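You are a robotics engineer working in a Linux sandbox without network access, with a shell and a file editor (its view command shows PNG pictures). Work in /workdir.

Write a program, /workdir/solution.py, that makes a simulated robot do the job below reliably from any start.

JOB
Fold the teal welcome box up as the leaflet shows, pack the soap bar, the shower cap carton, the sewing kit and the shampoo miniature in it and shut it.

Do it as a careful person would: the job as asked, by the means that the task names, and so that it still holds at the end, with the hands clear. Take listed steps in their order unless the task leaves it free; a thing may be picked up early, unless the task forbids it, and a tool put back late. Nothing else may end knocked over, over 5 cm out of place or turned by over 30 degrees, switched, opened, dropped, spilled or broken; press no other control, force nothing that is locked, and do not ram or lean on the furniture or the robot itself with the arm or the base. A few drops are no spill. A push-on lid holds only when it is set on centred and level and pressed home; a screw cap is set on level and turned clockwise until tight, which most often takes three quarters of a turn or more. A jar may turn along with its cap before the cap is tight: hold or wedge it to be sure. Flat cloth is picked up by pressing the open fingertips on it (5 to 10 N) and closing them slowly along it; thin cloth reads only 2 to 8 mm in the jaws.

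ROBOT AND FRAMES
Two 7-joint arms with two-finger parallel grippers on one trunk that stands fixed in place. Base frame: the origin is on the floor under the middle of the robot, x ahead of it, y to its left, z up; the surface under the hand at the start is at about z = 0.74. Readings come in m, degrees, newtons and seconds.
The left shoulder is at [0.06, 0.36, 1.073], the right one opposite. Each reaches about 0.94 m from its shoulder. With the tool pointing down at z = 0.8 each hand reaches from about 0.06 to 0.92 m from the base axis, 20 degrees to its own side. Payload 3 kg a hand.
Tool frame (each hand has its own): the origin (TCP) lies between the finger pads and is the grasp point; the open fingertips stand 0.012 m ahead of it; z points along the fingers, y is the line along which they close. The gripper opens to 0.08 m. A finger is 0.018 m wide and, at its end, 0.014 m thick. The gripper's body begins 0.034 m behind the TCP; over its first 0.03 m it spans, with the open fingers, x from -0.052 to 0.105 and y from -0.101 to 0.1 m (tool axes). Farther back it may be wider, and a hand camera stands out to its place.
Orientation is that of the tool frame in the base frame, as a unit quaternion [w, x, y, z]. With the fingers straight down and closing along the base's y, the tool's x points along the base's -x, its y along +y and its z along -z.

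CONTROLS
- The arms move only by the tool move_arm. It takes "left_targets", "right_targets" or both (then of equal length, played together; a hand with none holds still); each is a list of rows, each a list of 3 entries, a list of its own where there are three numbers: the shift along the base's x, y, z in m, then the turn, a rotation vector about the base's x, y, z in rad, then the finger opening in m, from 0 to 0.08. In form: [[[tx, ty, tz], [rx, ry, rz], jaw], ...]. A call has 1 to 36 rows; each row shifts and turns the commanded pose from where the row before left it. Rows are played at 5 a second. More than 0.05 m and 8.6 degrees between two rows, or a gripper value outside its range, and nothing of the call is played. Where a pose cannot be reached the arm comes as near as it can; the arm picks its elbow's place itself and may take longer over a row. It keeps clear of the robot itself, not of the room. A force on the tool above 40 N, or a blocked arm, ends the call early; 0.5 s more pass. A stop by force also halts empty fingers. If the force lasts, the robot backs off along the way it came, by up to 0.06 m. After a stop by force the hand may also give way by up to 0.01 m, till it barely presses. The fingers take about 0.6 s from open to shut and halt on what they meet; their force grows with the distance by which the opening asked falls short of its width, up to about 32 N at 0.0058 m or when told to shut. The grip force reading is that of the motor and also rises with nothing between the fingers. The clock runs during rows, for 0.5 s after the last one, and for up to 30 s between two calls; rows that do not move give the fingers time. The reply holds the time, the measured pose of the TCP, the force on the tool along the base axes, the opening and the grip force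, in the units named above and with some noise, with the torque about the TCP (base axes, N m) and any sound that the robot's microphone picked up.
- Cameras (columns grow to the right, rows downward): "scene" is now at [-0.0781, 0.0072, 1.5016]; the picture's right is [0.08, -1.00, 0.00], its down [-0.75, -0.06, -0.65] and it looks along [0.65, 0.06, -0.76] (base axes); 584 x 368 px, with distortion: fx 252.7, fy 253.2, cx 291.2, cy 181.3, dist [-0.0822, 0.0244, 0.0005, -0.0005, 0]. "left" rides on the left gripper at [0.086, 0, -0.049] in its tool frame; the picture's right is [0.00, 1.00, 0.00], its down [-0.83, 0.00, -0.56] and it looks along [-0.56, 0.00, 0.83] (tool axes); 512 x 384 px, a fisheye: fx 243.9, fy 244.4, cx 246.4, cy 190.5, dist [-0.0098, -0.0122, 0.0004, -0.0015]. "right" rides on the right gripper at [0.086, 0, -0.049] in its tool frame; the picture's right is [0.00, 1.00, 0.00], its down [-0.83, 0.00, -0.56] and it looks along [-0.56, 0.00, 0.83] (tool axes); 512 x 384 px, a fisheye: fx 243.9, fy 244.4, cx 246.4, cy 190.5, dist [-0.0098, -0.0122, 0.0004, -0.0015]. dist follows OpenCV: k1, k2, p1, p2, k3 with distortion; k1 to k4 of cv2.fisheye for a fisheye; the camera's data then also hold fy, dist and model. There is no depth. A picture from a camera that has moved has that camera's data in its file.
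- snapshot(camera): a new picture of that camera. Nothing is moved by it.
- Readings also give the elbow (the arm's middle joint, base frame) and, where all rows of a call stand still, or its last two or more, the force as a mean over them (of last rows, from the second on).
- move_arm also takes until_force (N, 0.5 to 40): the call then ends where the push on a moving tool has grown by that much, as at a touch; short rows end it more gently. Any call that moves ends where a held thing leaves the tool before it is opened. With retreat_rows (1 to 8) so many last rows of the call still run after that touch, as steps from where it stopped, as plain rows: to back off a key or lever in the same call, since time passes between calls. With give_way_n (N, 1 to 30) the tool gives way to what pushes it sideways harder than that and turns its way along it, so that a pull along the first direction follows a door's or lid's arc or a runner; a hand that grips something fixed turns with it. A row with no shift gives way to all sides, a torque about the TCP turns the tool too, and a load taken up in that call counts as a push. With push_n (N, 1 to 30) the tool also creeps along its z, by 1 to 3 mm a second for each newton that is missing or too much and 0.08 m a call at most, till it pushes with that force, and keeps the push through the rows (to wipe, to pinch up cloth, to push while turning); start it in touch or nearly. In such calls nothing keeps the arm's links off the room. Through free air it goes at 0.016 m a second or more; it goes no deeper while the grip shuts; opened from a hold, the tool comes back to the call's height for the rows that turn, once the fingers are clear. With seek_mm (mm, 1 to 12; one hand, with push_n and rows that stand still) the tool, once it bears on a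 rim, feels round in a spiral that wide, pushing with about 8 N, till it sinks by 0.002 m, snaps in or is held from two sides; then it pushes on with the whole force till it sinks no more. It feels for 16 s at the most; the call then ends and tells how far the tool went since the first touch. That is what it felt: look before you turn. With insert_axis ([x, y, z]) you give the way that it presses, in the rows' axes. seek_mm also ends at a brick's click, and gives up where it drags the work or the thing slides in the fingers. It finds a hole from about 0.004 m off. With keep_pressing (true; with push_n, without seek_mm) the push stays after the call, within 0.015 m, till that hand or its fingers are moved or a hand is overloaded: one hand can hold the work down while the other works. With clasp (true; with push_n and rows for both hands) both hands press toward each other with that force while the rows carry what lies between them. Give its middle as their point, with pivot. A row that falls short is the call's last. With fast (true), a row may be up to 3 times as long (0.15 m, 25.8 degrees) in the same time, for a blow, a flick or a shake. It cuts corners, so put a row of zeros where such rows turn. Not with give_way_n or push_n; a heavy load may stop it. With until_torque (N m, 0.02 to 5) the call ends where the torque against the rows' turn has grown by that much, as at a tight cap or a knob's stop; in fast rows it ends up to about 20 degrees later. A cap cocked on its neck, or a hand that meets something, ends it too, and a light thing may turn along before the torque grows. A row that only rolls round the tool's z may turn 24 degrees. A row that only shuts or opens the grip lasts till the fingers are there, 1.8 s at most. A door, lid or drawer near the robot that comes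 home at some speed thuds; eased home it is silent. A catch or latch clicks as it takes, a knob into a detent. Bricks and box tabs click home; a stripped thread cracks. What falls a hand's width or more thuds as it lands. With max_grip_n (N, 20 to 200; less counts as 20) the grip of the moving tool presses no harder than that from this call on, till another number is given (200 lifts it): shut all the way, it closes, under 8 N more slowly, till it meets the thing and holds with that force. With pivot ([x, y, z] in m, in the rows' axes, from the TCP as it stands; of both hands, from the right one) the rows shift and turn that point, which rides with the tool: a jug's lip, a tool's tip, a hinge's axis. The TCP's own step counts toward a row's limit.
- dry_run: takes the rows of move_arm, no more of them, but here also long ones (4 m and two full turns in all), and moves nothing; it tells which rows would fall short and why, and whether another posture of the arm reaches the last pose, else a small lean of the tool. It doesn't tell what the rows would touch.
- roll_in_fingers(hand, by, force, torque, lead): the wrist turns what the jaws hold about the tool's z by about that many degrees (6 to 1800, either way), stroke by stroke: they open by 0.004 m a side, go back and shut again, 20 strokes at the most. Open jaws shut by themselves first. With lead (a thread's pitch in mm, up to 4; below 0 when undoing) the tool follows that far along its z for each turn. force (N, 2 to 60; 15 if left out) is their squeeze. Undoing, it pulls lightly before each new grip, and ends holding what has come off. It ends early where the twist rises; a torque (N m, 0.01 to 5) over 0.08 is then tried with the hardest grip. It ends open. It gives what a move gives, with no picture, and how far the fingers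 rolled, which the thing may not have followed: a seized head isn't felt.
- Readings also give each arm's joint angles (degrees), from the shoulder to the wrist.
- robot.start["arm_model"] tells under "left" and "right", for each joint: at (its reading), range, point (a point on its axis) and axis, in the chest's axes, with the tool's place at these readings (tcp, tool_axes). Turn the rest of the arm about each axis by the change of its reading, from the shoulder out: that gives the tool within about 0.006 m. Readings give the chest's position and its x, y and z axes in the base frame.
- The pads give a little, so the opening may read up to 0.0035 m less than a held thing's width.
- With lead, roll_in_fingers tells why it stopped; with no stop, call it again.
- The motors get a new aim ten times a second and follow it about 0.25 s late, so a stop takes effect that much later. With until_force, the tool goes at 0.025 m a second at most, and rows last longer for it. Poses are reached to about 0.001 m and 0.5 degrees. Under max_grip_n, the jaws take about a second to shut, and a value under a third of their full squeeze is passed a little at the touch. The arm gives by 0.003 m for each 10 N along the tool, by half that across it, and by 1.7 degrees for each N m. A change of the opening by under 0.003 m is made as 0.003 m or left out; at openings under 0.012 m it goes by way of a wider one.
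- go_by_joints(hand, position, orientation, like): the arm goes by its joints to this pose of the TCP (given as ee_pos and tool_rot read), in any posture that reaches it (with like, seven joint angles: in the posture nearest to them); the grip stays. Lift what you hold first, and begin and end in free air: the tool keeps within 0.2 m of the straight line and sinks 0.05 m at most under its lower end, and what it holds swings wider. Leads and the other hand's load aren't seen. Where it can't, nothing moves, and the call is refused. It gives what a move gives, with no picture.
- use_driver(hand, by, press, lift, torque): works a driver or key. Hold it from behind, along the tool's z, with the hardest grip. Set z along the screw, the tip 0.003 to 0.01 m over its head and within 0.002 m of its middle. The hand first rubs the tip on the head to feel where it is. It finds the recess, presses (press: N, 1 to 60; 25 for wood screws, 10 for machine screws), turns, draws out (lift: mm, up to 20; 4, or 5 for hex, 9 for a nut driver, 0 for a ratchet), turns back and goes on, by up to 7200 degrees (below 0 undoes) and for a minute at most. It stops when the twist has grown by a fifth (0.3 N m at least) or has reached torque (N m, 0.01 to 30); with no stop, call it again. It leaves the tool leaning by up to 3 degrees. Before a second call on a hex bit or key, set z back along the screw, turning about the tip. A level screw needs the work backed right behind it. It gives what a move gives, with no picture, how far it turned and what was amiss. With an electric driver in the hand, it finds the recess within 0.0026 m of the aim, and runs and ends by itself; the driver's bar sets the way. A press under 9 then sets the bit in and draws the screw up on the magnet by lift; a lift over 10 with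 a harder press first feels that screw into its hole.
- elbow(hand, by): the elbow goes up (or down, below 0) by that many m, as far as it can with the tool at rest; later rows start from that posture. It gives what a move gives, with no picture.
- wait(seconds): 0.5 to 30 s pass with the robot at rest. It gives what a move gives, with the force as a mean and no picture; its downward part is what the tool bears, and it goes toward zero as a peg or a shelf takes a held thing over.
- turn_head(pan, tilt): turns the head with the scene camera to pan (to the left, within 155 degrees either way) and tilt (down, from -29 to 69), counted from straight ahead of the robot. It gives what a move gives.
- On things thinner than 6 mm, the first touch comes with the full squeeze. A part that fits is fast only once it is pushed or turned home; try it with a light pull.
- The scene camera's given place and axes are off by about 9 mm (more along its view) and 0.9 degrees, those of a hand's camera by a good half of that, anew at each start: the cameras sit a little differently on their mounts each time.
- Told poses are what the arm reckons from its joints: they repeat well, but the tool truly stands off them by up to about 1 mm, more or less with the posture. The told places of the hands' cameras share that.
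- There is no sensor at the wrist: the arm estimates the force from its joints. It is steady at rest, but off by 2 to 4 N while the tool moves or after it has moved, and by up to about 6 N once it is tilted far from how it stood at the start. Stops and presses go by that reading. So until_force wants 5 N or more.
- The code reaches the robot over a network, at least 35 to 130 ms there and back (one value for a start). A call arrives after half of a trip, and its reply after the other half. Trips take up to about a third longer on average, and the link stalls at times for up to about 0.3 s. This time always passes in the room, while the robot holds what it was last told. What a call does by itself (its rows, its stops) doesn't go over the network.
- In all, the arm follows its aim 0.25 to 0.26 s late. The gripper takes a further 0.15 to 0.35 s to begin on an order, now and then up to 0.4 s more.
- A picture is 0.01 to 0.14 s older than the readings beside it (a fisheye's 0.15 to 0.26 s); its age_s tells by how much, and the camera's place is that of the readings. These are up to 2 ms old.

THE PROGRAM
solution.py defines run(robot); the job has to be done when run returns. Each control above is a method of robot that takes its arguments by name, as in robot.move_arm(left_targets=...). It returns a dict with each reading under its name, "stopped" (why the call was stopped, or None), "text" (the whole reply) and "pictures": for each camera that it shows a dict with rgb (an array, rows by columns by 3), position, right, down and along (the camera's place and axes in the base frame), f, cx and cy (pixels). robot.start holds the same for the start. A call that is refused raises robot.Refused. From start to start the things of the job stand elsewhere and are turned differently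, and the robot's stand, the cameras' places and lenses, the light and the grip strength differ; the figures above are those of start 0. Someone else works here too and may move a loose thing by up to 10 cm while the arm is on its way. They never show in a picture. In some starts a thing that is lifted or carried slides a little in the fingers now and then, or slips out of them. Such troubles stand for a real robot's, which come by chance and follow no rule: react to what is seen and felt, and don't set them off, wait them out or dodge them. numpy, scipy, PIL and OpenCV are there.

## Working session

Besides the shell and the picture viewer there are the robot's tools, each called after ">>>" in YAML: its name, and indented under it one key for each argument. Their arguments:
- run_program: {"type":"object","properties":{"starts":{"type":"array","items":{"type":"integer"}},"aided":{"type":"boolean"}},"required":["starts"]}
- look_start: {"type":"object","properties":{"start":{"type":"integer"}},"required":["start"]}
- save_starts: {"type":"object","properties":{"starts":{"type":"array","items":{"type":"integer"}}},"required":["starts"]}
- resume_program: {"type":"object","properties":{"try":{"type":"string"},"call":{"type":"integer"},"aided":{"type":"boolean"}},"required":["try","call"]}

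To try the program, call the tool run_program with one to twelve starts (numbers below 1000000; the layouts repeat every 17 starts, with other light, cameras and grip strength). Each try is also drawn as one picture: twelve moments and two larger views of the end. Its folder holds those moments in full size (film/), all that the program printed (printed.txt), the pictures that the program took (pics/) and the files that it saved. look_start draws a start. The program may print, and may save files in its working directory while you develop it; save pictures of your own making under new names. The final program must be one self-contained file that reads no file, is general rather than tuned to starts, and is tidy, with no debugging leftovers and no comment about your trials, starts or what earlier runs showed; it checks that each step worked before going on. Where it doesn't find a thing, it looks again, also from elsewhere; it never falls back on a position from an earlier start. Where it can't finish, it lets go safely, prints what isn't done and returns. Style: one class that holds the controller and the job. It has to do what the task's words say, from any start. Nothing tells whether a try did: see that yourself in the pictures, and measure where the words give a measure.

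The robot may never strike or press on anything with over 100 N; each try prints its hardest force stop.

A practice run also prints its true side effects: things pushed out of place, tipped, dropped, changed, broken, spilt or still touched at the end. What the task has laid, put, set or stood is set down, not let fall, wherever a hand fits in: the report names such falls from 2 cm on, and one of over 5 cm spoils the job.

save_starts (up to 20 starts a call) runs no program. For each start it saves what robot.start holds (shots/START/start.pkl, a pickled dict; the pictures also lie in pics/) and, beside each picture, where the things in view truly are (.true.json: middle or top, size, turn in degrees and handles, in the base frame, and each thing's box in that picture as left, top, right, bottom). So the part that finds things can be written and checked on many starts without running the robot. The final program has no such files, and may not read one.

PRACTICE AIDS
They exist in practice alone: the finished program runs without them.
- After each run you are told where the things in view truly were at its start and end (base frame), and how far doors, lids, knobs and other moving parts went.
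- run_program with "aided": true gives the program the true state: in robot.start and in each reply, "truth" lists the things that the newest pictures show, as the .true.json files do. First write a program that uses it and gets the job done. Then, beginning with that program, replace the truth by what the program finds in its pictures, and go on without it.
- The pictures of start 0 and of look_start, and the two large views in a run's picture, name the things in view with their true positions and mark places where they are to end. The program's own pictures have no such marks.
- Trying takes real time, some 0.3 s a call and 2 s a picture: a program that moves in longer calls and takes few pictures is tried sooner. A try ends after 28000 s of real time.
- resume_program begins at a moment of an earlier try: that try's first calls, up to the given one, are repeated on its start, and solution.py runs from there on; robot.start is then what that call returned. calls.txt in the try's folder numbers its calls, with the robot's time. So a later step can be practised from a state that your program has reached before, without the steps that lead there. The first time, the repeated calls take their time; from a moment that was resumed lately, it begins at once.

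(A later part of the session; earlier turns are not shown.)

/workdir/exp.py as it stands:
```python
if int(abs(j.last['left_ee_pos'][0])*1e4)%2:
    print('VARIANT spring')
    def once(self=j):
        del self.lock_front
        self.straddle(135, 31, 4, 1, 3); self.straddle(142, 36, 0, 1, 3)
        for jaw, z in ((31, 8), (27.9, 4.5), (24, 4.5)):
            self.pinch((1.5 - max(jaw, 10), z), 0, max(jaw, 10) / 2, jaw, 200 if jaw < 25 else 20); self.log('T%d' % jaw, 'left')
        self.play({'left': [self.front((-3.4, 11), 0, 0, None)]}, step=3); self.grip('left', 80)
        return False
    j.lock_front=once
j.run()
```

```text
truly, at the start (base frame, m): teal welcome box middle [0.417, -0.181, 0.741], turned 89.0 degrees; soap bar middle [0.442, 0.247, 0.752], turned 32.0 degrees; teal welcome box inside top [0.416, -0.181, 0.743], turned 89.0 degrees; shower cap carton middle [0.525, 0.292, 0.752], turned 23.0 degrees; sewing kit middle [0.483, 0.173, 0.752], turned 25.0 degrees; shampoo miniature middle [0.564, 0.217, 0.752], turned 34.0 degrees; teal welcome box front wall middle [0.497, -0.183, 0.741], turned to 0.0 degrees (shut 90.0, open 0.0); teal welcome box wall top middle [0.521, -0.183, 0.741], turned to 0.0 degrees (shut 90.0, open 0.0); teal welcome box inner wall middle [0.545, -0.184, 0.741], turned to 0.0 degrees (shut 90.0, open 0.0); teal welcome box right front ear middle [0.501, -0.066, 0.741], turned to 0.0 degrees (shut 90.0, open 0.0); teal welcome box left front ear middle [0.497, -0.3, 0.741], turned to 0.0 degrees (shut 90.0, open 0.0); teal welcome box right side middle [0.42, -0.064, 0.741], turned to -0.0 degrees (shut 90.0, open 0.0); teal welcome box left side middle [0.415, -0.298, 0.741], turned to -0.0 degrees (shut 90.0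, open 0.0); teal welcome box back wall middle [0.338, -0.18, 0.741], turned to 0.0 degrees (shut 90.0, open 0.0); amenity tray middle [0.504, 0.232, 0.745], turned 28.0 degrees; teal welcome box right back ear middle [0.341, -0.063, 0.741], turned to 0.0 degrees (shut 90.0, open 0.0)
truly, at the end (base frame, m): teal welcome box middle [0.486, -0.148, 0.742], turned -161.0 degrees; soap bar middle [0.442, 0.247, 0.752], turned 32.0 degrees; teal welcome box inside top [0.486, -0.15, 0.743], turned -161.0 degrees; shower cap carton middle [0.525, 0.292, 0.752], turned 23.0 degrees; sewing kit middle [0.483, 0.173, 0.752], turned 25.0 degrees; shampoo miniature middle [0.564, 0.217, 0.752], turned 34.0 degrees; teal welcome box right lid wing middle [0.436, -0.331, 0.742], turned to 0.1 degrees (shut 90.0, open 0.0); teal welcome box lid flap middle [0.559, -0.36, 0.742], turned to 0.0 degrees (shut 90.0, open 0.0); teal welcome box lid middle [0.536, -0.294, 0.741], turned to 0.1 degrees (shut 90.0, open 0.0); teal welcome box right back ear middle [0.434, -0.226, 0.763], turned to 86.9 degrees (shut 90.0, open 0.0); amenity tray middle [0.504, 0.232, 0.745], turned 28.0 degrees; teal welcome box back wall middle [0.512, -0.224, 0.742], turned to -0.2 degrees (shut 90.0, open 0.0); teal welcome box left lid wing middle [0.638, -0.262, 0.742], turned to 0.1 degrees (shut 90.0, open 0.0); teal welcome box right side middle [0.394, -0.18, 0.762], turned to 87.5 degrees (shut 90.0, open 0.0); plant bay light switch middle [0.81, -0.655, 1.084], turned to 18.0 degrees (shut 0.0, open 18.0); teal welcome box left back ear middle [0.576, -0.179, 0.764], turned to 84.0 degrees (shut 90.0, open 0.0)
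truly, parts that move: teal welcome box front wall turns from 90 (shut) to 0 (open) degrees: 0 at the start, -0.1 to 90.8 on the way, 16.2 at the end; teal welcome box wall top turns from 90 (shut) to 0 (open) degrees: 0 at the start, -0.2 to 142.7 on the way, 78.6 at the end; teal welcome box inner wall turns from 90 (shut) to 0 (open) degrees: 0 at the start, -1 to 61.6 on the way, 29.7 at the end; teal welcome box right front ear turns from 90 (shut) to 0 (open) degrees: 0 at the start, -63.7 to 148.1 on the way, 88.1 at the end; teal welcome box left front ear turns from 90 (shut) to 0 (open) degrees: 0 at the start, -48.1 to 144.3 on the way, 85.9 at the end; teal welcome box right side turns from 90 (shut) to 0 (open) degrees: -0 at the start, -0 to 155.8 on the way, 87.5 at the end; teal welcome box left side turns from 90 (shut) to 0 (open) degrees: -0 at the start, -0 to 150.9 on the way, 85.6 at the end; teal welcome box back wall turns from 90 (shut) to 0 (open) degrees: 0 at the start, -0.6 to 1.8 on the way, -0.2 at the end

start 55: the program ran to its end; ended at 1482 s after 796 calls; force stops 0; side effects: none; picture: runs/082_start55/film.png
truly, at the start (base frame, m): teal welcome box middle [0.496, -0.241, 0.741], turned -175.0 degrees; soap bar middle [0.632, 0.102, 0.752], turned 163.0 degrees; teal welcome box inside top [0.496, -0.242, 0.743], turned -175.0 degrees; shower cap carton middle [0.544, 0.136, 0.752], turned 154.0 degrees; sewing kit middle [0.662, 0.181, 0.752], turned 156.0 degrees; shampoo miniature middle [0.576, 0.214, 0.752], turned 165.0 degrees; teal welcome box left back ear middle [0.619, -0.308, 0.741], turned to 0.0 degrees (shut 90.0, open 0.0); teal welcome box left side middle [0.612, -0.23, 0.741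], turned to 0.0 degrees (shut 90.0, open 0.0); teal welcome box left lid wing middle [0.617, -0.387, 0.741], turned to 0.0 degrees (shut 90.0, open 0.0); teal welcome box back wall middle [0.503, -0.32, 0.741], turned to -0.0 degrees (shut 90.0, open 0.0); teal welcome box left front ear middle [0.604, -0.149, 0.741], turned to -0.0 degrees (shut 90.0, open 0.0); teal welcome box lid middle [0.51, -0.394, 0.741], turned to -0.0 degrees (shut 90.0, open 0.0); teal welcome box front wall middle [0.488, -0.161, 0.741], turned to -0.0 degrees (shut 90.0, open 0.0); teal welcome box wall top middle [0.486, -0.137, 0.741], turned to 0.0 degrees (shut 90.0, open 0.0); amenity tray middle [0.604, 0.159, 0.745], turned 159.0 degrees; box leaflet middle [0.91, -0.265, 0.873], turned -88.0 degrees
truly, at the end (base frame, m): teal welcome box middle [0.538, -0.175, 0.741], turned -158.0 degrees; teal welcome box inside top [0.539, -0.177, 0.743], turned -158.0 degrees; teal welcome box right side middle [0.449, -0.211, 0.762], turned to 90.9 degrees (shut 90.0, open 0.0); teal welcome box back wall middle [0.561, -0.231, 0.762], turned to 86.9 degrees (shut 90.0, open 0.0); teal welcome box lid middle [0.541, -0.182, 0.783], turned to 92.9 degrees (shut 90.0, open 0.0); teal welcome box wall top middle [0.518, -0.123, 0.783], turned to 87.2 degrees (shut 90.0, open 0.0); teal welcome box lid flap middle [0.521, -0.131, 0.767], turned to 86.1 degrees (shut 90.0, open 0.0); teal welcome box inner wall middle [0.519, -0.127, 0.763], turned to 92.1 degrees (shut 90.0, open 0.0)
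truly, parts that move: teal welcome box left back ear turns from 90 (shut) to 0 (open) degrees: 0 at the start, -55.3 to 147.8 on the way, 89.4 at the end; teal welcome box left side turns from 90 (shut) to 0 (open) degrees: 0 at the start, 0 to 153.3 on the way, 91.7 at the end; teal welcome box left lid wing turns from 90 (shut) to 0 (open) degrees: 0 at the start, 0 to 164.2 on the way, 97.1 at the end; teal welcome box back wall turns from 90 (shut) to 0 (open) degrees: -0 at the start, -0 to 90.6 on the way, 86.9 at the end; teal welcome box left front ear turns from 90 (shut) to 0 (open) degrees: -0 at the start, -55.3 to 146.8 on the way, 89.5 at the end; teal welcome box lid turns from 90 (shut) to 0 (open) degrees: -0 at the start, -0 to 93 on the way, 92.9 at the end; teal welcome box front wall turns from 90 (shut) to 0 (open) degrees: -0 at the start, -0 to 90.7 on the way, 89.3 at the end; teal welcome box wall top turns from 90 (shut) to 0 (open) degrees: 0 at the start, -0.2 to 98.7 on the way, 87.2 at the end

start 56: the program ran to its end; ended at 935 s after 512 calls; force stops 7, the hardest at 44 N; side effects: none; picture: runs/082_start56/film.png
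truly, at the start (base frame, m): teal welcome box middle [0.605, -0.351, 0.741], turned -9.0 degrees; soap bar middle [0.594, 0.169, 0.752], turned -49.0 degrees; teal welcome box inside top [0.605, -0.35, 0.743], turned -9.0 degrees; shower cap carton middle [0.651, 0.094, 0.752], turned -58.0 degrees; sewing kit middle [0.527, 0.118, 0.752], turned -56.0 degrees; shampoo miniature middle [0.582, 0.044, 0.752], turned -47.0 degrees; amenity tray middle [0.589, 0.106, 0.745], turned -53.0 degrees; teal welcome box back wall middle [0.618, -0.272, 0.741], turned to -0.0 degrees (shut 90.0, open 0.0); teal welcome box left side middle [0.489, -0.332, 0.741], turned to 0.0 degrees (shut 90.0, open 0.0); teal welcome box front wall middle [0.592, -0.43, 0.741], turned to -0.0 degrees (shut 90.0, open 0.0); teal welcome box left back ear middle [0.503, -0.254, 0.741], turned to 0.0 degrees (shut 90.0, open 0.0); teal welcome box wall top middle [0.588, -0.453, 0.741], turned to 0.0 degrees (shut 90.0, open 0.0); teal welcome box lid middle [0.63, -0.199, 0.741], turned to -0.0 degrees (shut 90.0, open 0.0); teal welcome box left front ear middle [0.476, -0.413, 0.741], turned to -0.0 degrees (shut 90.0, open 0.0); teal welcome box right side middle [0.721, -0.37, 0.741], turned to 0.0 degrees (shut 90.0, open 0.0); teal welcome box inner wall middle [0.584, -0.477, 0.741], turned to 0.0 degrees (shut 90.0, open 0.0)
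truly, at the end (base frame, m): teal welcome box middle [0.529, -0.175, 0.742], turned -161.0 degrees; soap bar middle [0.594, 0.169, 0.752], turned -49.0 degrees; teal welcome box inside top [0.53, -0.177, 0.743], turned -161.0 degrees; shower cap carton middle [0.651, 0.094, 0.752], turned -58.0 degrees; sewing kit middle [0.527, 0.118, 0.752], turned -56.0 degrees; shampoo miniature middle [0.582, 0.044, 0.752], turned -47.0 degrees; teal welcome box right lid wing middle [0.48, -0.359, 0.742], turned to 0.2 degrees (shut 90.0, open 0.0); teal welcome box lid flap middle [0.604, -0.387, 0.742], turned to 0.0 degrees (shut 90.0, open 0.0); teal welcome box lid middle [0.58, -0.321, 0.741], turned to 0.1 degrees (shut 90.0, open 0.0); teal welcome box right back ear middle [0.478, -0.254, 0.763], turned to 85.2 degrees (shut 90.0, open 0.0); teal welcome box back wall middle [0.556, -0.251, 0.742], turned to -0.1 degrees (shut 90.0, open 0.0); teal welcome box right side middle [0.437, -0.208, 0.762], turned to 86.2 degrees (shut 90.0, open 0.0); teal welcome box left lid wing middle [0.682, -0.288, 0.742], turned to 0.1 degrees (shut 90.0, open 0.0); teal welcome box left back ear middle [0.619, -0.205, 0.764], turned to 85.3 degrees (shut 90.0, open 0.0); teal welcome box right front ear middle [0.442, -0.146, 0.764], turned to 87.4 degrees (shut 90.0, open 0.0)
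truly, parts that move: teal welcome box back wall turns from 90 (shut) to 0 (open) degrees: -0 at the start, -0.2 to 2.6 on the way, -0.1 at the end; teal welcome box left side turns from 90 (shut) to 0 (open) degrees: 0 at the start, 0 to 152.1 on the way, 86 at the end; teal welcome box front wall turns from 90 (shut) to 0 (open) degrees: -0 at the start, -0.1 to 91 on the way, 16.2 at the end; teal welcome box left back ear turns from 90 (shut) to 0 (open) degrees: 0 at the start, -51 to 145.3 on the way, 85.3 at the end; teal welcome box wall top turns from 90 (shut) to 0 (open) degrees: 0 at the start, -0.2 to 135.6 on the way, 80.9 at the end; teal welcome box lid turns from 90 (shut) to 0 (open) degrees: -0 at the start, -0 to 0.4 on the way, 0.1 at the end; teal welcome box left front ear turns from 90 (shut) to 0 (open) degrees: -0 at the start, -51 to 147.2 on the way, 87.4 at the end; teal welcome box right side turns from 90 (shut) to 0 (open) degrees: 0 at the start, 0 to 152.7 on the way, 86.2 at the end

start 57: the program ran to its end; ended at 1823 s after 1016 calls; force stops 4, the hardest at 40 N; side effects: none; picture: runs/082_start57/film.png
truly, at the start (base frame, m): teal welcome box middle [0.572, -0.337, 0.741], turned -147.0 degrees; soap bar middle [0.609, 0.032, 0.752], turned -156.0 degrees; teal welcome box inside top [0.573, -0.338, 0.743], turned -147.0 degrees; shower cap carton middle [0.521, -0.001, 0.752], turned -165.0 degrees; sewing kit middle [0.58, 0.111, 0.752], turned -163.0 degrees; shampoo miniature middle [0.493, 0.08, 0.752], turned -154.0 degrees; teal welcome box right front ear middle [0.43, -0.331, 0.741], turned to -0.0 degrees (shut 90.0, open 0.0); teal welcome box front wall middle [0.529,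 -0.27, 0.741], turned to -0.0 degrees (shut 90.0, open 0.0); teal welcome box wall top middle [0.516, -0.25, 0.741], turned to 0.0 degrees (shut 90.0, open 0.0); teal welcome box right side middle [0.473, -0.4, 0.741], turned to 0.0 degrees (shut 90.0, open 0.0); teal welcome box inner wall middle [0.503, -0.23, 0.741], turned to 0.0 degrees (shut 90.0, open 0.0); teal welcome box right back ear middle [0.516, -0.466, 0.741], turned to 0.0 degrees (shut 90.0, open 0.0); teal welcome box back wall middle [0.615, -0.404, 0.741], turned to -0.0 degrees (shut 90.0, open 0.0); teal welcome box left front ear middle [0.627, -0.205, 0.741], turned to -0.0 degrees (shut 90.0, open 0.0); teal welcome box left side middle [0.671, -0.274, 0.741], turned to 0.0 degrees (shut 90.0, open 0.0); amenity tray middle [0.551, 0.056, 0.745], turned -160.0 degrees
truly, at the end (base frame, m): teal welcome box middle [0.521, -0.177, 0.741], turned -160.0 degrees; teal welcome box inside top [0.521, -0.178, 0.743], turned -160.0 degrees; teal welcome box back wall middle [0.541, -0.233, 0.762], turned to 86.9 degrees (shut 90.0, open 0.0); teal welcome box right lid wing middle [0.437, -0.212, 0.768], turned to 96.2 degrees (shut 90.0, open 0.0); teal welcome box right side middle [0.43, -0.209, 0.762], turned to 89.6 degrees (shut 90.0, open 0.0); teal welcome box lid middle [0.523, -0.184, 0.783], turned to 93.0 degrees (shut 90.0, open 0.0); teal welcome box wall top middle [0.502, -0.124, 0.783], turned to 89.1 degrees (shut 90.0, open 0.0); teal welcome box lid flap middle [0.505, -0.132, 0.766], turned to 86.2 degrees (shut 90.0, open 0.0); teal welcome box inner wall middle [0.503, -0.128, 0.763], turned to 90.0 degrees (shut 90.0, open 0.0); teal welcome box left lid wing middle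 [0.608, -0.15, 0.768], turned to 95.3 degrees (shut 90.0, open 0.0); teal welcome box front wall middle [0.501, -0.121, 0.762], turned to 89.3 degrees (shut 90.0, open 0.0)
truly, parts that move: teal welcome box right front ear turns from 90 (shut) to 0 (open) degrees: -0 at the start, -61.3 to 149.1 on the way, 89.5 at the end; teal welcome box front wall turns from 90 (shut) to 0 (open) degrees: -0 at the start, -0 to 90.7 on the way, 89.3 at the end; teal welcome box wall top turns from 90 (shut) to 0 (open) degrees: 0 at the start, -0.2 to 99.3 on the way, 89.1 at the end; teal welcome box right side turns from 90 (shut) to 0 (open) degrees: 0 at the start, 0 to 155.1 on the way, 89.6 at the end; teal welcome box inner wall turns from 90 (shut) to 0 (open) degrees: 0 at the start, -1.2 to 110.6 on the way, 90 at the end; teal welcome box right back ear turns from 90 (shut) to 0 (open) degrees: 0 at the start, -61.3 to 140.6 on the way, 89.3 at the end; teal welcome box back wall turns from 90 (shut) to 0 (open) degrees: -0 at the start, -0.3 to 90.6 on the way, 86.9 at the end; teal welcome box left front ear turns from 90 (shut) to 0 (open) degrees: -0 at the start, -51.3 to 145.1 on the way, 89.5 at the end

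start 58: the program ran to its end; ended at 956 s after 527 calls; force stops 21, the hardest at 46 N; side effects: none; picture: runs/082_start58/film.png
truly, at the start (base frame, m): teal welcome box middle [0.565, -0.285, 0.741], turned -159.0 degrees; soap bar middle [0.578, 0.155, 0.752], turned -54.0 degrees; teal welcome box inside top [0.565, -0.287, 0.743], turned -159.0 degrees; shower cap carton middle [0.628, 0.076, 0.752], turned -63.0 degrees; sewing kit middle [0.507, 0.111, 0.752], turned -61.0 degrees; shampoo miniature middle [0.555, 0.032, 0.752], turned -52.0 degrees; amenity tray middle [0.566, 0.093, 0.745], turned -58.0 degrees; teal welcome box right front ear middle [0.426, -0.252, 0.741], turned to -0.0 degrees (shut 90.0, open 0.0); teal welcome box front wall middle [0.536, -0.211, 0.741], turned to -0.0 degrees (shut 90.0, open 0.0); teal welcome box wall top middle [0.527, -0.189, 0.741], turned to 0.0 degrees (shut 90.0, open 0.0); teal welcome box inner wall middle [0.519, -0.167, 0.741], turned to 0.0 degrees (shut 90.0, open 0.0); teal welcome box right side middle [0.456, -0.328, 0.741], turned to 0.0 degrees (shut 90.0, open 0.0); teal welcome box right back ear middle [0.484, -0.401, 0.741], turned to 0.0 degrees (shut 90.0, open 0.0); teal welcome box back wall middle [0.594, -0.359, 0.741], turned to -0.0 degrees (shut 90.0, open 0.0); teal welcome box left front ear middle [0.644, -0.167, 0.741], turned to -0.0 degrees (shut 90.0, open 0.0); teal welcome box left side middle [0.674, -0.243, 0.741], turned to 0.0 degrees (shut 90.0, open 0.0)
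truly, at the end (base frame, m): teal welcome box middle [0.567, -0.221, 0.742], turned -163.0 degrees; soap bar middle [0.578, 0.155, 0.752], turned -54.0 degrees; teal welcome box inside top [0.568, -0.222, 0.743], turned -163.0 degrees; shower cap carton middle [0.628, 0.076, 0.752], turned -63.0 degrees; sewing kit middle [0.507, 0.111, 0.752], turned -61.0 degrees; shampoo miniature middle [0.555, 0.032, 0.752], turned -52.0 degrees; teal welcome box right lid wing middle [0.509, -0.402, 0.742], turned to 0.3 degrees (shut 90.0, open 0.0); teal welcome box lid flap middle [0.631, -0.436, 0.742], turned to 0.0 degrees (shut 90.0, open 0.0); teal welcome box right back ear middle [0.514, -0.298, 0.761], turned to 83.2 degrees (shut 90.0, open 0.0); teal welcome box lid middle [0.611, -0.369, 0.742], turned to 0.1 degrees (shut 90.0, open 0.0); teal welcome box right side middle [0.475, -0.248, 0.762], turned to 92.2 degrees (shut 90.0, open 0.0); teal welcome box back wall middle [0.59, -0.297, 0.742], turned to -0.0 degrees (shut 90.0, open 0.0); teal welcome box right front ear middle [0.484, -0.187, 0.761], turned to 88.1 degrees (shut 90.0, open 0.0); teal welcome box left back ear middle [0.653, -0.255, 0.761], turned to 85.2 degrees (shut 90.0, open 0.0); teal welcome box left lid wing middle [0.714, -0.341, 0.742], turned to 0.1 degrees (shut 90.0, open 0.0); teal welcome box left side middle [0.659, -0.193, 0.762], turned to 91.1 degrees (shut 90.0, open 0.0)
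truly, parts that move: teal welcome box right front ear turns from 90 (shut) to 0 (open) degrees: -0 at the start, -64.1 to 148.5 on the way, 88.1 at the end; teal welcome box front wall turns from 90 (shut) to 0 (open) degrees: -0 at the start, -0 to 91.1 on the way, 17.2 at the end; teal welcome box wall top turns from 90 (shut) to 0 (open) degrees: 0 at the start, -0.2 to 98.3 on the way, 61.2 at the end; teal welcome box inner wall turns from 90 (shut) to 0 (open) degrees: 0 at the start, 0 to 58 on the way, 30.2 at the end; teal welcome box right side turns from 90 (shut) to 0 (open) degrees: 0 at the start, 0 to 156 on the way, 92.2 at the end; teal welcome box right back ear turns from 90 (shut) to 0 (open) degrees: 0 at the start, -64.1 to 141.3 on the way, 83.2 at the end; teal welcome box back wall turns from 90 (shut) to 0 (open) degrees: -0 at the start, -0.4 to 2.6 on the way, -0 at the end; teal welcome box left front ear turns from 90 (shut) to 0 (open) degrees: -0 at the start, -52.4 to 144.2 on the way, 85.6 at the end

start 59: the program ran to its end; ended at 1089 s after 598 calls; force stops 13, the hardest at 44 N; side effects: none; picture: runs/082_start59/film.png
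truly, at the start (base frame, m): teal welcome box middle [0.625, -0.157, 0.741], turned 165.0 degrees; soap bar middle [0.695, 0.19, 0.752], turned -141.0 degrees; teal welcome box inside top [0.624, -0.159, 0.743], turned 165.0 degrees; shower cap carton middle [0.618, 0.135, 0.752], turned -150.0 degrees; sewing kit middle [0.646, 0.258, 0.752], turned -148.0 degrees; shampoo miniature middle [0.57, 0.206, 0.752], turned -139.0 degrees; teal welcome box back wall middle [0.604, -0.235, 0.741], turned to -0.0 degrees (shut 90.0, open 0.0); teal welcome box right back ear middle [0.491, -0.204, 0.741], turned to 0.0 degrees (shut 90.0, open 0.0); teal welcome box right side middle [0.511, -0.128, 0.741], turned to 0.0 degrees (shut 90.0, open 0.0); teal welcome box lid middle [0.585, -0.307, 0.741], turned to -0.0 degrees (shut 90.0, open 0.0); teal welcome box right lid wing middle [0.481, -0.282, 0.741], turned to 0.0 degrees (shut 90.0, open 0.0); teal welcome box front wall middle [0.645, -0.08, 0.741], turned to -0.0 degrees (shut 90.0, open 0.0); teal welcome box right front ear middle [0.532, -0.049, 0.741], turned to -0.0 degrees (shut 90.0, open 0.0); teal welcome box left back ear middle [0.717, -0.264, 0.741], turned to 0.0 degrees (shut 90.0, open 0.0); teal welcome box wall top middle [0.651, -0.057, 0.741], turned to 0.0 degrees (shut 90.0, open 0.0); teal welcome box left side middle [0.738, -0.187, 0.741], turned to 0.0 degrees (shut 90.0, open 0.0)
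truly, at the end (base frame, m): teal welcome box middle [0.536, -0.159, 0.742], turned -161.0 degrees; soap bar middle [0.695, 0.19, 0.752], turned -141.0 degrees; teal welcome box inside top [0.536, -0.161, 0.743], turned -161.0 degrees; shower cap carton middle [0.618, 0.135, 0.752], turned -150.0 degrees; sewing kit middle [0.646, 0.258, 0.752], turned -148.0 degrees; shampoo miniature middle [0.57, 0.206, 0.752], turned -139.0 degrees; teal welcome box right lid wing middle [0.484, -0.342, 0.742], turned to 0.1 degrees (shut 90.0, open 0.0); teal welcome box lid flap middle [0.607, -0.372, 0.741], turned to 0.0 degrees (shut 90.0, open 0.0); teal welcome box lid middle [0.585, -0.305, 0.742], turned to 0.1 degrees (shut 90.0, open 0.0); teal welcome box right back ear middle [0.479, -0.239, 0.767], turned to 84.8 degrees (shut 90.0, open 0.0); teal welcome box back wall middle [0.561, -0.235, 0.742], turned to -0.2 degrees (shut 90.0, open 0.0); teal welcome box right side middle [0.439, -0.191, 0.762], turned to 75.4 degrees (shut 90.0, open 0.0); teal welcome box left lid wing middle [0.687, -0.274, 0.742], turned to 0.1 degrees (shut 90.0, open 0.0); teal welcome box left back ear middle [0.626, -0.189, 0.765], turned to 85.6 degrees (shut 90.0, open 0.0); amenity tray middle [0.632, 0.198, 0.745], turned -145.0 degrees; teal welcome box right front ear middle [0.445, -0.13, 0.768], turned to 89.1 degrees (shut 90.0, open 0.0)
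truly, parts that move: teal welcome box back wall turns from 90 (shut) to 0 (open) degrees: -0 at the start, -0.6 to 2.5 on the way, -0.2 at the end; teal welcome box right back ear turns from 90 (shut) to 0 (open) degrees: 0 at the start, -45.7 to 144 on the way, 84.8 at the end; teal welcome box right side turns from 90 (shut) to 0 (open) degrees: 0 at the start, 0 to 150.3 on the way, 75.4 at the end; teal welcome box lid turns from 90 (shut) to 0 (open) degrees: -0 at the start, -0 to 0.5 on the way, 0.1 at the end; teal welcome box right lid wing turns from 90 (shut) to 0 (open) degrees: 0 at the start, 0 to 0.1 on the way, 0.1 at the end; teal welcome box front wall turns from 90 (shut) to 0 (open) degrees: -0 at the start, -0 to 91.5 on the way, 11.1 at the end; teal welcome box right front ear turns from 90 (shut) to 0 (open) degrees: -0 at the start, -45.8 to 147 on the way, 89.1 at the end; teal welcome box left back ear turns from 90 (shut) to 0 (open) degrees: 0 at the start, -63.9 to 144.8 on the way, 85.6 at the end

start 60: the program ran to its end; ended at 1121 s after 658 calls; force stops 10, the hardest at 45 N; side effects: none; picture: runs/082_start60/film.png
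truly, at the start (base frame, m): teal welcome box middle [0.556, -0.142, 0.741], turned -161.0 degrees; soap bar middle [0.689, 0.364, 0.752], turned -16.0 degrees; teal welcome box inside top [0.556, -0.143, 0.743], turned -161.0 degrees; shower cap carton middle [0.778, 0.333, 0.752], turned -25.0 degrees; sewing kit middle [0.662, 0.285, 0.752], turned -23.0 degrees; shampoo miniature middle [0.748, 0.254, 0.752], turned -14.0 degrees; teal welcome box back wall middle [0.582, -0.217, 0.741], turned to -0.0 degrees (shut 90.0, open 0.0); teal welcome box left back ear middle [0.692, -0.178, 0.741], turned to 0.0 degrees (shut 90.0, open 0.0); teal welcome box lid middle [0.606, -0.287, 0.741], turned to -0.0 degrees (shut 90.0, open 0.0); teal welcome box left side middle [0.666, -0.103, 0.741], turned to 0.0 degrees (shut 90.0, open 0.0); teal welcome box left lid wing middle [0.708, -0.255, 0.741], turned to 0.0 degrees (shut 90.0, open 0.0); teal welcome box front wall middle [0.53, -0.066, 0.741], turned to -0.0 degrees (shut 90.0, open 0.0); teal welcome box right back ear middle [0.471, -0.255, 0.741], turned to 0.0 degrees (shut 90.0, open 0.0); teal welcome box right side middle [0.445, -0.18, 0.741], turned to 0.0 degrees (shut 90.0, open 0.0); teal welcome box lid flap middle [0.629, -0.354, 0.741], turned to -0.0 degrees (shut 90.0, open 0.0); teal welcome box left front ear middle [0.64, -0.026, 0.741], turned to -0.0 degrees (shut 90.0, open 0.0)
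truly, at the end (base frame, m): teal welcome box middle [0.534, -0.165, 0.742], turned -161.0 degrees; soap bar middle [0.689, 0.364, 0.752], turned -16.0 degrees; teal welcome box inside top [0.534, -0.166, 0.743], turned -161.0 degrees; shower cap carton middle [0.778, 0.333, 0.752], turned -25.0 degrees; sewing kit middle [0.662, 0.285, 0.752], turned -23.0 degrees; shampoo miniature middle [0.748, 0.254, 0.752], turned -14.0 degrees; teal welcome box right lid wing middle [0.484, -0.348, 0.742], turned to 0.1 degrees (shut 90.0, open 0.0); teal welcome box lid flap middle [0.607, -0.377, 0.742], turned to 1.3 degrees (shut 90.0, open 0.0); teal welcome box lid middle [0.584, -0.311, 0.742], turned to 0.2 degrees (shut 90.0, open 0.0); teal welcome box right back ear middle [0.484, -0.243, 0.762], turned to 84.7 degrees (shut 90.0, open 0.0); teal welcome box back wall middle [0.56, -0.24, 0.742], turned to -0.3 degrees (shut 90.0, open 0.0); teal welcome box right side middle [0.443, -0.196, 0.762], turned to 90.8 degrees (shut 90.0, open 0.0); teal welcome box left lid wing middle [0.686, -0.278, 0.742], turned to 0.1 degrees (shut 90.0, open 0.0); amenity tray middle [0.719, 0.309, 0.745], turned -20.0 degrees; teal welcome box left back ear middle [0.622, -0.196, 0.762], turned to 83.9 degrees (shut 90.0, open 0.0); teal welcome box right front ear middle [0.449, -0.136, 0.762], turned to 92.9 degrees (shut 90.0, open 0.0)
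truly, parts that move: teal welcome box back wall turns from 90 (shut) to 0 (open) degrees: -0 at the start, -0.6 to 2 on the way, -0.3 at the end; teal welcome box left back ear turns from 90 (shut) to 0 (open) degrees: 0 at the start, -53 to 142.6 on the way, 83.9 at the end; teal welcome box lid turns from 90 (shut) to 0 (open) degrees: -0 at the start, -0 to 0.5 on the way, 0.2 at the end; teal welcome box left side turns from 90 (shut) to 0 (open) degrees: 0 at the start, 0 to 152.7 on the way, 88.9 at the end; teal welcome box left lid wing turns from 90 (shut) to 0 (open) degrees: 0 at the start, 0 to 0.1 on the way, 0.1 at the end; teal welcome box front wall turns from 90 (shut) to 0 (open) degrees: -0 at the start, -0.1 to 91.7 on the way, 18.1 at the end; teal welcome box right back ear turns from 90 (shut) to 0 (open) degrees: 0 at the start, -64.3 to 144.4 on the way, 84.7 at the end; teal welcome box right side turns from 90 (shut) to 0 (open) degrees: 0 at the start, 0 to 156.1 on the way, 90.8 at the end

start 61: the program ran to its end; ended at 1452 s after 814 calls; force stops 0; side effects: none; picture: runs/082_start61/film.png
truly, at the start (base frame, m): teal welcome box middle [0.627, -0.144, 0.741], turned -86.0 degrees; soap bar middle [0.773, 0.148, 0.752], turned -116.0 degrees; teal welcome box inside top [0.628, -0.144, 0.743], turned -86.0 degrees; shower cap carton middle [0.727, 0.066, 0.752], turned -125.0 degrees; sewing kit middle [0.7, 0.189, 0.752], turned -123.0 degrees; shampoo miniature middle [0.654, 0.109, 0.752], turned -114.0 degrees; teal welcome box front wall middle [0.547, -0.15, 0.741], turned to -0.0 degrees (shut 90.0, open 0.0); teal welcome box wall top middle [0.523, -0.152, 0.741], turned to 0.0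 degrees (shut 90.0, open 0.0); amenity tray middle [0.713, 0.128, 0.745], turned -120.0 degrees; teal welcome box back wall middle [0.706, -0.138, 0.741], turned to -0.0 degrees (shut 90.0, open 0.0); teal welcome box inner wall middle [0.5, -0.154, 0.741], turned to 0.0 degrees (shut 90.0, open 0.0); teal welcome box right side middle [0.636, -0.261, 0.741], turned to 0.0 degrees (shut 90.0, open 0.0); teal welcome box right front ear middle [0.554, -0.267, 0.741], turned to -0.0 degrees (shut 90.0, open 0.0); teal welcome box left side middle [0.618, -0.028, 0.741], turned to 0.0 degrees (shut 90.0, open 0.0); teal welcome box left front ear middle [0.537, -0.034, 0.741], turned to -0.0 degrees (shut 90.0, open 0.0); teal welcome box right back ear middle [0.714, -0.255, 0.741], turned to 0.0 degrees (shut 90.0, open 0.0)
truly, at the end (base frame, m): teal welcome box middle [0.521, -0.186, 0.741], turned -159.0 degrees; teal welcome box inside top [0.521, -0.188, 0.743], turned -159.0 degrees; teal welcome box back wall middle [0.542, -0.243, 0.762], turned to 86.9 degrees (shut 90.0, open 0.0); teal welcome box right lid wing middle [0.438, -0.222, 0.768], turned to 96.1 degrees (shut 90.0, open 0.0); teal welcome box right side middle [0.43, -0.22, 0.762], turned to 89.4 degrees (shut 90.0, open 0.0); teal welcome box lid middle [0.523, -0.193, 0.783], turned to 93.0 degrees (shut 90.0, open 0.0); teal welcome box wall top middle [0.501, -0.134, 0.783], turned to 87.7 degrees (shut 90.0, open 0.0); teal welcome box lid flap middle [0.504, -0.142, 0.766], turned to 86.1 degrees (shut 90.0, open 0.0); teal welcome box inner wall middle [0.502, -0.137, 0.763], turned to 91.4 degrees (shut 90.0, open 0.0); teal welcome box left lid wing middle [0.607, -0.159, 0.768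], turned to 97.1 degrees (shut 90.0, open 0.0); teal welcome box front wall middle [0.5, -0.131, 0.762], turned to 89.3 degrees (shut 90.0, open 0.0); teal welcome box left side middle [0.611, -0.153, 0.762], turned to 90.7 degrees (shut 90.0, open 0.0)
truly, parts that move: teal welcome box front wall turns from 90 (shut) to 0 (open) degrees: -0 at the start, -0 to 91.2 on the way, 89.3 at the end; teal welcome box wall top turns from 90 (shut) to 0 (open) degrees: 0 at the start, -0.2 to 98.4 on the way, 87.7 at the end; teal welcome box back wall turns from 90 (shut) to 0 (open) degrees: -0 at the start, -0.2 to 90.6 on the way, 86.9 at the end; teal welcome box inner wall turns from 90 (shut) to 0 (open) degrees: 0 at the start, 0 to 109.8 on the way, 91.4 at the end; teal welcome box right side turns from 90 (shut) to 0 (open) degrees: 0 at the start, 0 to 156.5 on the way, 89.4 at the end; teal welcome box right front ear turns from 90 (shut) to 0 (open) degrees: -0 at the start, -65.6 to 151.2 on the way, 89.5 at the end; teal welcome box left side turns from 90 (shut) to 0 (open) degrees: 0 at the start, 0 to 152.8 on the way, 90.7 at the end; teal welcome box left front ear turns from 90 (shut) to 0 (open) degrees: -0 at the start, -53.3 to 141.4 on the way, 89.5 at the end

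start 62: the program ran to its end; ended at 1074 s after 611 calls; force stops 11, the hardest at 44 N; side effects: none; picture: runs/082_start62/film.png
truly, at the start (base frame, m): teal welcome box middle [0.532, -0.109, 0.741], turned -110.0 degrees; soap bar middle [0.65, 0.173, 0.752], turned -166.0 degrees; teal welcome box inside top [0.534, -0.11, 0.743], turned -110.0 degrees; shower cap carton middle [0.557, 0.155, 0.752], turned -175.0 degrees; sewing kit middle [0.634, 0.255, 0.752], turned -173.0 degrees; shampoo miniature middle [0.543, 0.239, 0.752], turned -164.0 degrees; teal welcome box back wall middle [0.607, -0.137, 0.741], turned to -0.0 degrees (shut 90.0, open 0.0); teal welcome box right back ear middle [0.567, -0.246, 0.741], turned to 0.0 degrees (shut 90.0, open 0.0); teal welcome box right side middle [0.492, -0.22, 0.741], turned to 0.0 degrees (shut 90.0, open 0.0); amenity tray middle [0.596, 0.206, 0.745], turned -170.0 degrees; teal welcome box lid middle [0.677, -0.162, 0.741], turned to -0.0 degrees (shut 90.0, open 0.0); teal welcome box right lid wing middle [0.643, -0.263, 0.741], turned to 0.0 degrees (shut 90.0, open 0.0); teal welcome box front wall middle [0.457, -0.082, 0.741], turned to -0.0 degrees (shut 90.0, open 0.0); teal welcome box left back ear middle [0.646, -0.026, 0.741], turned to 0.0 degrees (shut 90.0, open 0.0); teal welcome box right front ear middle [0.416, -0.192, 0.741], turned to -0.0 degrees (shut 90.0, open 0.0); teal welcome box wall top middle [0.435, -0.074, 0.741], turned to 0.0 degrees (shut 90.0, open 0.0)
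truly, at the end (base frame, m): teal welcome box middle [0.53, -0.151, 0.742], turned -161.0 degrees; soap bar middle [0.65, 0.173, 0.752], turned -166.0 degrees; teal welcome box inside top [0.531, -0.153, 0.743], turned -161.0 degrees; shower cap carton middle [0.557, 0.155, 0.752], turned -175.0 degrees; sewing kit middle [0.634, 0.255, 0.752], turned -173.0 degrees; shampoo miniature middle [0.543, 0.239, 0.752], turned -164.0 degrees; teal welcome box right lid wing middle [0.479, -0.334, 0.742], turned to 0.1 degrees (shut 90.0, open 0.0); teal welcome box lid flap middle [0.602, -0.364, 0.742], turned to 0.2 degrees (shut 90.0, open 0.0); teal welcome box lid middle [0.579, -0.297, 0.742], turned to 0.1 degrees (shut 90.0, open 0.0); teal welcome box right back ear middle [0.479, -0.23, 0.763], turned to 83.0 degrees (shut 90.0, open 0.0); teal welcome box back wall middle [0.556, -0.227, 0.742], turned to -0.2 degrees (shut 90.0, open 0.0); teal welcome box right side middle [0.438, -0.182, 0.762], turned to 88.7 degrees (shut 90.0, open 0.0); amenity tray middle [0.596, 0.206, 0.745], turned -170.0 degrees; teal welcome box left lid wing middle [0.681, -0.266, 0.742], turned to 0.1 degrees (shut 90.0, open 0.0); teal welcome box left back ear middle [0.619, -0.182, 0.763], turned to 84.7 degrees (shut 90.0, open 0.0); teal welcome box right front ear middle [0.445, -0.12, 0.763], turned to 88.7 degrees (shut 90.0, open 0.0)
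truly, parts that move: teal welcome box back wall turns from 90 (shut) to 0 (open) degrees: -0 at the start, -0.5 to 3.7 on the way, -0.2 at the end; teal welcome box right back ear turns from 90 (shut) to 0 (open) degrees: 0 at the start, -57 to 141.3 on the way, 83 at the end; teal welcome box right side turns from 90 (shut) to 0 (open) degrees: 0 at the start, 0 to 153.9 on the way, 88.7 at the end; teal welcome box lid turns from 90 (shut) to 0 (open) degrees: -0 at the start, -0 to 0.4 on the way, 0.1 at the end; teal welcome box right lid wing turns from 90 (shut) to 0 (open) degrees: 0 at the start, 0 to 0.1 on the way, 0.1 at the end; teal welcome box front wall turns from 90 (shut) to 0 (open) degrees: -0 at the start, -0.1 to 91.4 on the way, 16.4 at the end; teal welcome box left back ear turns from 90 (shut) to 0 (open) degrees: 0 at the start, -56.2 to 144.1 on the way, 84.7 at the end; teal welcome box right front ear turns from 90 (shut) to 0 (open) degrees: -0 at the start, -57 to 148.9 on the way, 88.7 at the end
```

```bash
cd /workdir
grep -l VARIANT runs/082*/log.txt | sed 's/.*start//;s/.log.txt//' | tr '\n' ' '; echo; for s in 52 55 57 61; do echo "## $s"; sed -n '/== roll/,/== raise the lid/p' runs/082_start$s/log.txt | grep -vE "pinch (86|92|105|135)|flat L|==" | sed -E 's/ l 2 ok [0-9]+ [0-9]+\/[0-9]+//; s/ \(left hand\)//; s/; the commanded.*//; s/\(the readings.*//; s/ +/ /g' | cut -c1-110; done
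```

```text
51 53 54 56 58 59 60 62 
## 52
#306 L14 541,-189,560 [ 0.8 -0.4 0. ] WT=9/7 9 8 7 6 5 13 12 9 5 
#339 L15 542,-190,561 [ 0.8 -0.7 0.2] FW=31/30 WT=12/9 
#352 up L [ -0.4 -49. 59.6] F[ 0 -4 2] w12.3 g0 | lfe=91 rfe=91 FW=91 WT=40 IW=17 BW=2
#358 pinch 120 L [ -1.2 -45.2 28.9] F[0 0 4] w36.6 g0 | FW=88 WT=98 BW=-0
 ! #364 stopped in row 5: the held thing left the tool
 ! #365 stopped in row 4: the held thing left the tool
#368 pinch 142 L [ -1.1 -45.5 16. ] F[-1 1 8] w33.3 g2 | FW=91 IW=39
#370 T31 L [ -1.2 -45.5 11. ] F[-1 0 6] w30.1 g3 | IW=48
 ! #371 stopped in row 2: the held thing left the tool
#373 T27 L [ 0.1 -46.7 5.7] F[-2 -1 1] w28.3 g3 | lfe=90 IW=53
 ! #374 stopped in row 4: the held thing left the tool
#376 T24 L [ 0.2 -48.5 5. ] F[0 1 1] w23.8 g10 | rfe=90 FW=88 WT=95 IW=64
#378 T20 L [ 0.1 -50.3 4.8] F[-2 0 -1] w21.5 g8 | WT=87 IW=75
 ! #379 stopped in row 4: the held thing left the tool
#381 T16 L [ 0.2 -52.8 4.8] F[-1 2 -2] w15.4 g4 | WT=74 IW=97
 ! #382 stopped in row 4: the held thing left the tool
#384 T12 L [ 0.6 -54.3 4.9] F[ 0 1 -2] w11.0 g6 | WT=71 IW=106
#386 T0 L [ 0. -55.7 4.6] F[ 0 1 -1] w9.2 g37 | FW=90 IW=109
#391 push 6 L [ -0.4 -55. 11.7] F[-1 -1 9] w9.3 g25 | 
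#392 push 5 L [ -0.5 -54.9 11.3] F[-1 -4 10] w9.7 g19 | 
 ! #393 heard: click, click
#393 push 4 L [ -0.6 -54.6 11.1] F[ 0 -4 10] w10.6 g23 | 
## 55
#293 L13 548,-188,201 [2.3 0.5 1. ] WT=7/9 6 6 5 13 10 10 8 7 5 
#336 L14 548,-188,201 [2.3 0.6 0.9] WT=14/15 6 6 4 11 10 9 7 4 7 
#369 L15 548,-190,201 [ 1.7 -0.3 1. ] FW=28/27 WT=16/17 
#382 up L [ 0.5 -47.5 59.3] F[ 3 -4 5] w12.2 g0 | RS=88 lfe=90 rfe=90 FW=91 WT=47 IW=11 BW=3
#388 pinch 120 L [ -0.4 -44.5 29.4] F[2 1 8] w37.4 g1 | RS=91 lfe=93 rfe=92 FW=87 WT=96 IW=18 BW=-0
#396 pinch 142 L [ -0.9 -44.3 16.7] F[0 0 6] w33.7 g2 | LS=92 lfe=92 FW=89 WT=99 IW=38
#398 T31 L [ -1.1 -44.2 10.6] F[0 0 7] w30.7 g3 | IW=47
 ! #399 stopped in row 3: the held thing left the tool
#401 T27 L [ -0.4 -46.5 5.1] F[0 2 0] w27.8 g3 | lfe=90 rfe=90 IW=53
#403 T24 L [ 0.1 -48.5 4.9] F[1 2 0] w24.8 g4 | IW=60
#405 T20 L [ 0.1 -50.3 5.1] F[ 0 2 -1] w21.5 g9 | WT=88 IW=74
#407 T16 L [ -0.2 -51.9 5.2] F[0 2 1] w18.1 g8 | WT=80 IW=87
 ! #408 stopped in row 4: the held thing left the tool
 ! #409 heard: click, click
#410 T12 L [ 0.4 -54.7 4.7] F[ 1 2 -2] w10.7 g0 | IW=98
#412 T0 L [ 0. -55.6 4.8] F[ 0 2 -1] w9.2 g26 | WT=82
## 57
#362 L18 521,-218,201 [1.4 0.2 0.9] WT=6/9 8 7 6 5 14 12 10 9 7 
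#404 L19 521,-218,201 [2. 0.9 0.6] WT=13/15 8 6 5 11 9 7 4 10 7 
#437 L20 522,-220,201 [ 1.2 -0.6 0.8] FW=29/27 WT=14/17 
#450 up L [ 1.1 -47.6 59.2] F[ 2 -6 4] w12.5 g0 | lfe=90 rfe=90 FW=91 WT=46 IW=11 BW=2
#456 pinch 120 L [ 0.6 -44. 29.5] F[ 2 -1 9] w37.1 g1 | RS=92 lfe=94 rfe=94 FW=89 WT=98 IW=15 BW=-0
#464 pinch 142 L [ 0.1 -44.2 16.1] F[ 0 -1 7] w33.5 g2 | LS=92 lfe=91 rfe=92 FW=91 WT=99 IW=37
#466 T31 L [ 0.2 -44.4 10.8] F[ 1 -3 8] w31.5 g3 | IW=45
 ! #467 stopped in row 4: the held thing left the tool
#469 T27 L [ 0.3 -46.6 6.1] F[ 1 -3 6] w27.7 g4 | rfe=90 IW=53
#471 T24 L [ -0.3 -48.1 5. ] F[ 1 -1 5] w25.0 g4 | lfe=90 FW=89 WT=98 IW=59
#473 T20 L [ 0.1 -49.5 4.9] F[0 0 6] w23.4 g14 | WT=94 IW=65
#475 T16 L [ -0.3 -52.5 4.9] F[ 0 -3 4] w17.9 g9 | WT=79 IW=89
 ! #476 stopped in row 4: the held thing left the tool
#478 T12 L [ 0.1 -55.1 4.8] F[-1 0 0] w12.2 g0 | WT=71 IW=105
#480 T0 L [ -0.3 -55.3 5.1] F[-1 -2 1] w9.2 g33 | WT=70 IW=111
#485 push 6 L [ 0.1 -55.9 6.1] F[ 0 -1 1] w9.4 g20 | 
#486 push 5 L [ -0.3 -55.8 5.7] F[ 0 -1 4] w9.5 g21 | 
#487 push 4 L [ -0.6 -54.9 6.3] F[ 2 -2 4] w10.3 g21 | 
#488 push 3 L [ -1.3 -54.1 6.6] F[-1 -2 8] w11.4 g21 | 
#489 push 2 L [ -1.4 -53.8 6.6] F[-1 -3 10] w12.5 g20 | 
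Trouble while trying to roll the front wall over: the tabs did not click.
 RuntimeError('the tabs did not click') [('roll_front', 1136)]
#505 L21 541,-261,201 [ 19.1 -43.9 0.8] FW=-7/89 WT=61/78 IW=21/101 <<<
 refused #517 go_by_joints it found no way there; nothing moved
The front wall: it found no way there; nothing moved.
#529 L22 531,-236,201 [ 8.8 -18.3 0.6] FW=36/89 WT=55/79 IW=21/100 <<<
 ! #541 heard: click, click
#542 Tcaught L [ -0.7 -44.5 33.3] F[-3 -8 3] w39.0 g2 | IW=99 BW=6
#544 pinch 120 L [ 0.2 -45.7 25.8] F[-2 -4 1] w36.4 g1 | BW=4
#552 pinch 142 L [ 0.4 -45.6 13. ] F[ 1 -1 -1] w33.1 g0 | BW=0
#554 T31 L [ 0.8 -45.5 8. ] F[ 0 -1 1] w30.2 g0 | 
#556 T27 L [ 0.9 -46.8 4. ] F[ 0 -2 2] w27.0 g0 | 
#558 T24 L [ 0.9 -48.7 4.1] F[ 1 -1 2] w24.1 g0 | 
#560 T20 L [ 0.8 -50. 3.8] F[ 0 -1 1] w20.2 g0 | 
#562 T16 L [ 0.2 -52.4 4.1] F[0 0 1] w16.1 g0 | 
#564 T12 L [ 0.5 -54.8 3.9] F[-1 0 3] w12.1 g0 | 
#566 T0 L [ 0.7 -54.8 4.8] F[-1 -1 2] w9.4 g33 | WT=81
## 61
#298 L14 534,-194,201 [1. 0.7 0. ] WT=11/7 9 8 7 6 13 10 9 7 12 
#331 L15 533,-196,200 [ 0.5 -1. 0.2] FW=32/30 WT=10/10 
#344 up L [ 0. -49. 58.8] F[ 0 -7 6] w12.9 g0 | RS=88 lfe=91 rfe=92 FW=91 WT=42 IW=17 BW=2
#350 pinch 120 L [ -0.4 -45.4 28.3] F[ 2 -2 8] w37.0 g0 | RS=90 lfe=90 rfe=90 FW=87 WT=98 IW=20 BW=-0
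 ! #356 stopped in row 6: the held thing left the tool
 ! #357 stopped in row 5: the held thing left the tool
 ! #358 stopped in row 5: the held thing left the tool
#361 pinch 142 L [ -0.9 -44.7 16.2] F[-1 -2 10] w33.3 g2 | IW=42
#363 T31 L [ -0.6 -45.4 9.1] F[1 0 6] w31.4 g3 | IW=49
#365 T27 L [ -0.6 -46.7 5.6] F[-1 -1 7] w28.1 g3 | IW=54
#367 T24 L [ -0. -48.8 4.1] F[0 0 3] w24.8 g6 | IW=60
#369 T20 L [ -0.1 -51. 4.8] F[0 0 3] w21.5 g10 | WT=88 IW=74
#371 T16 L [ -0.1 -52.8 5.3] F[ 2 -1 4] w19.1 g13 | WT=82 IW=84
#373 T12 L [ 0.5 -55.1 4. ] F[-2 -2 4] w13.2 g4 | FW=89 WT=70 IW=104
#375 T0 L [ -0.2 -56. 4. ] F[0 0 0] w9.2 g35 | IW=110
#380 push 6 L [ -0.3 -55.8 7. ] F[ 1 -3 5] w9.2 g22 | 
#381 push 5 L [ -0.4 -55. 6.7] F[ 0 -1 6] w9.6 g22 | 
 ! #382 heard: click, click
#382 push 4 L [ -0.6 -54.7 6.5] F[ 1 -1 6] w10.6 g22 | 
```

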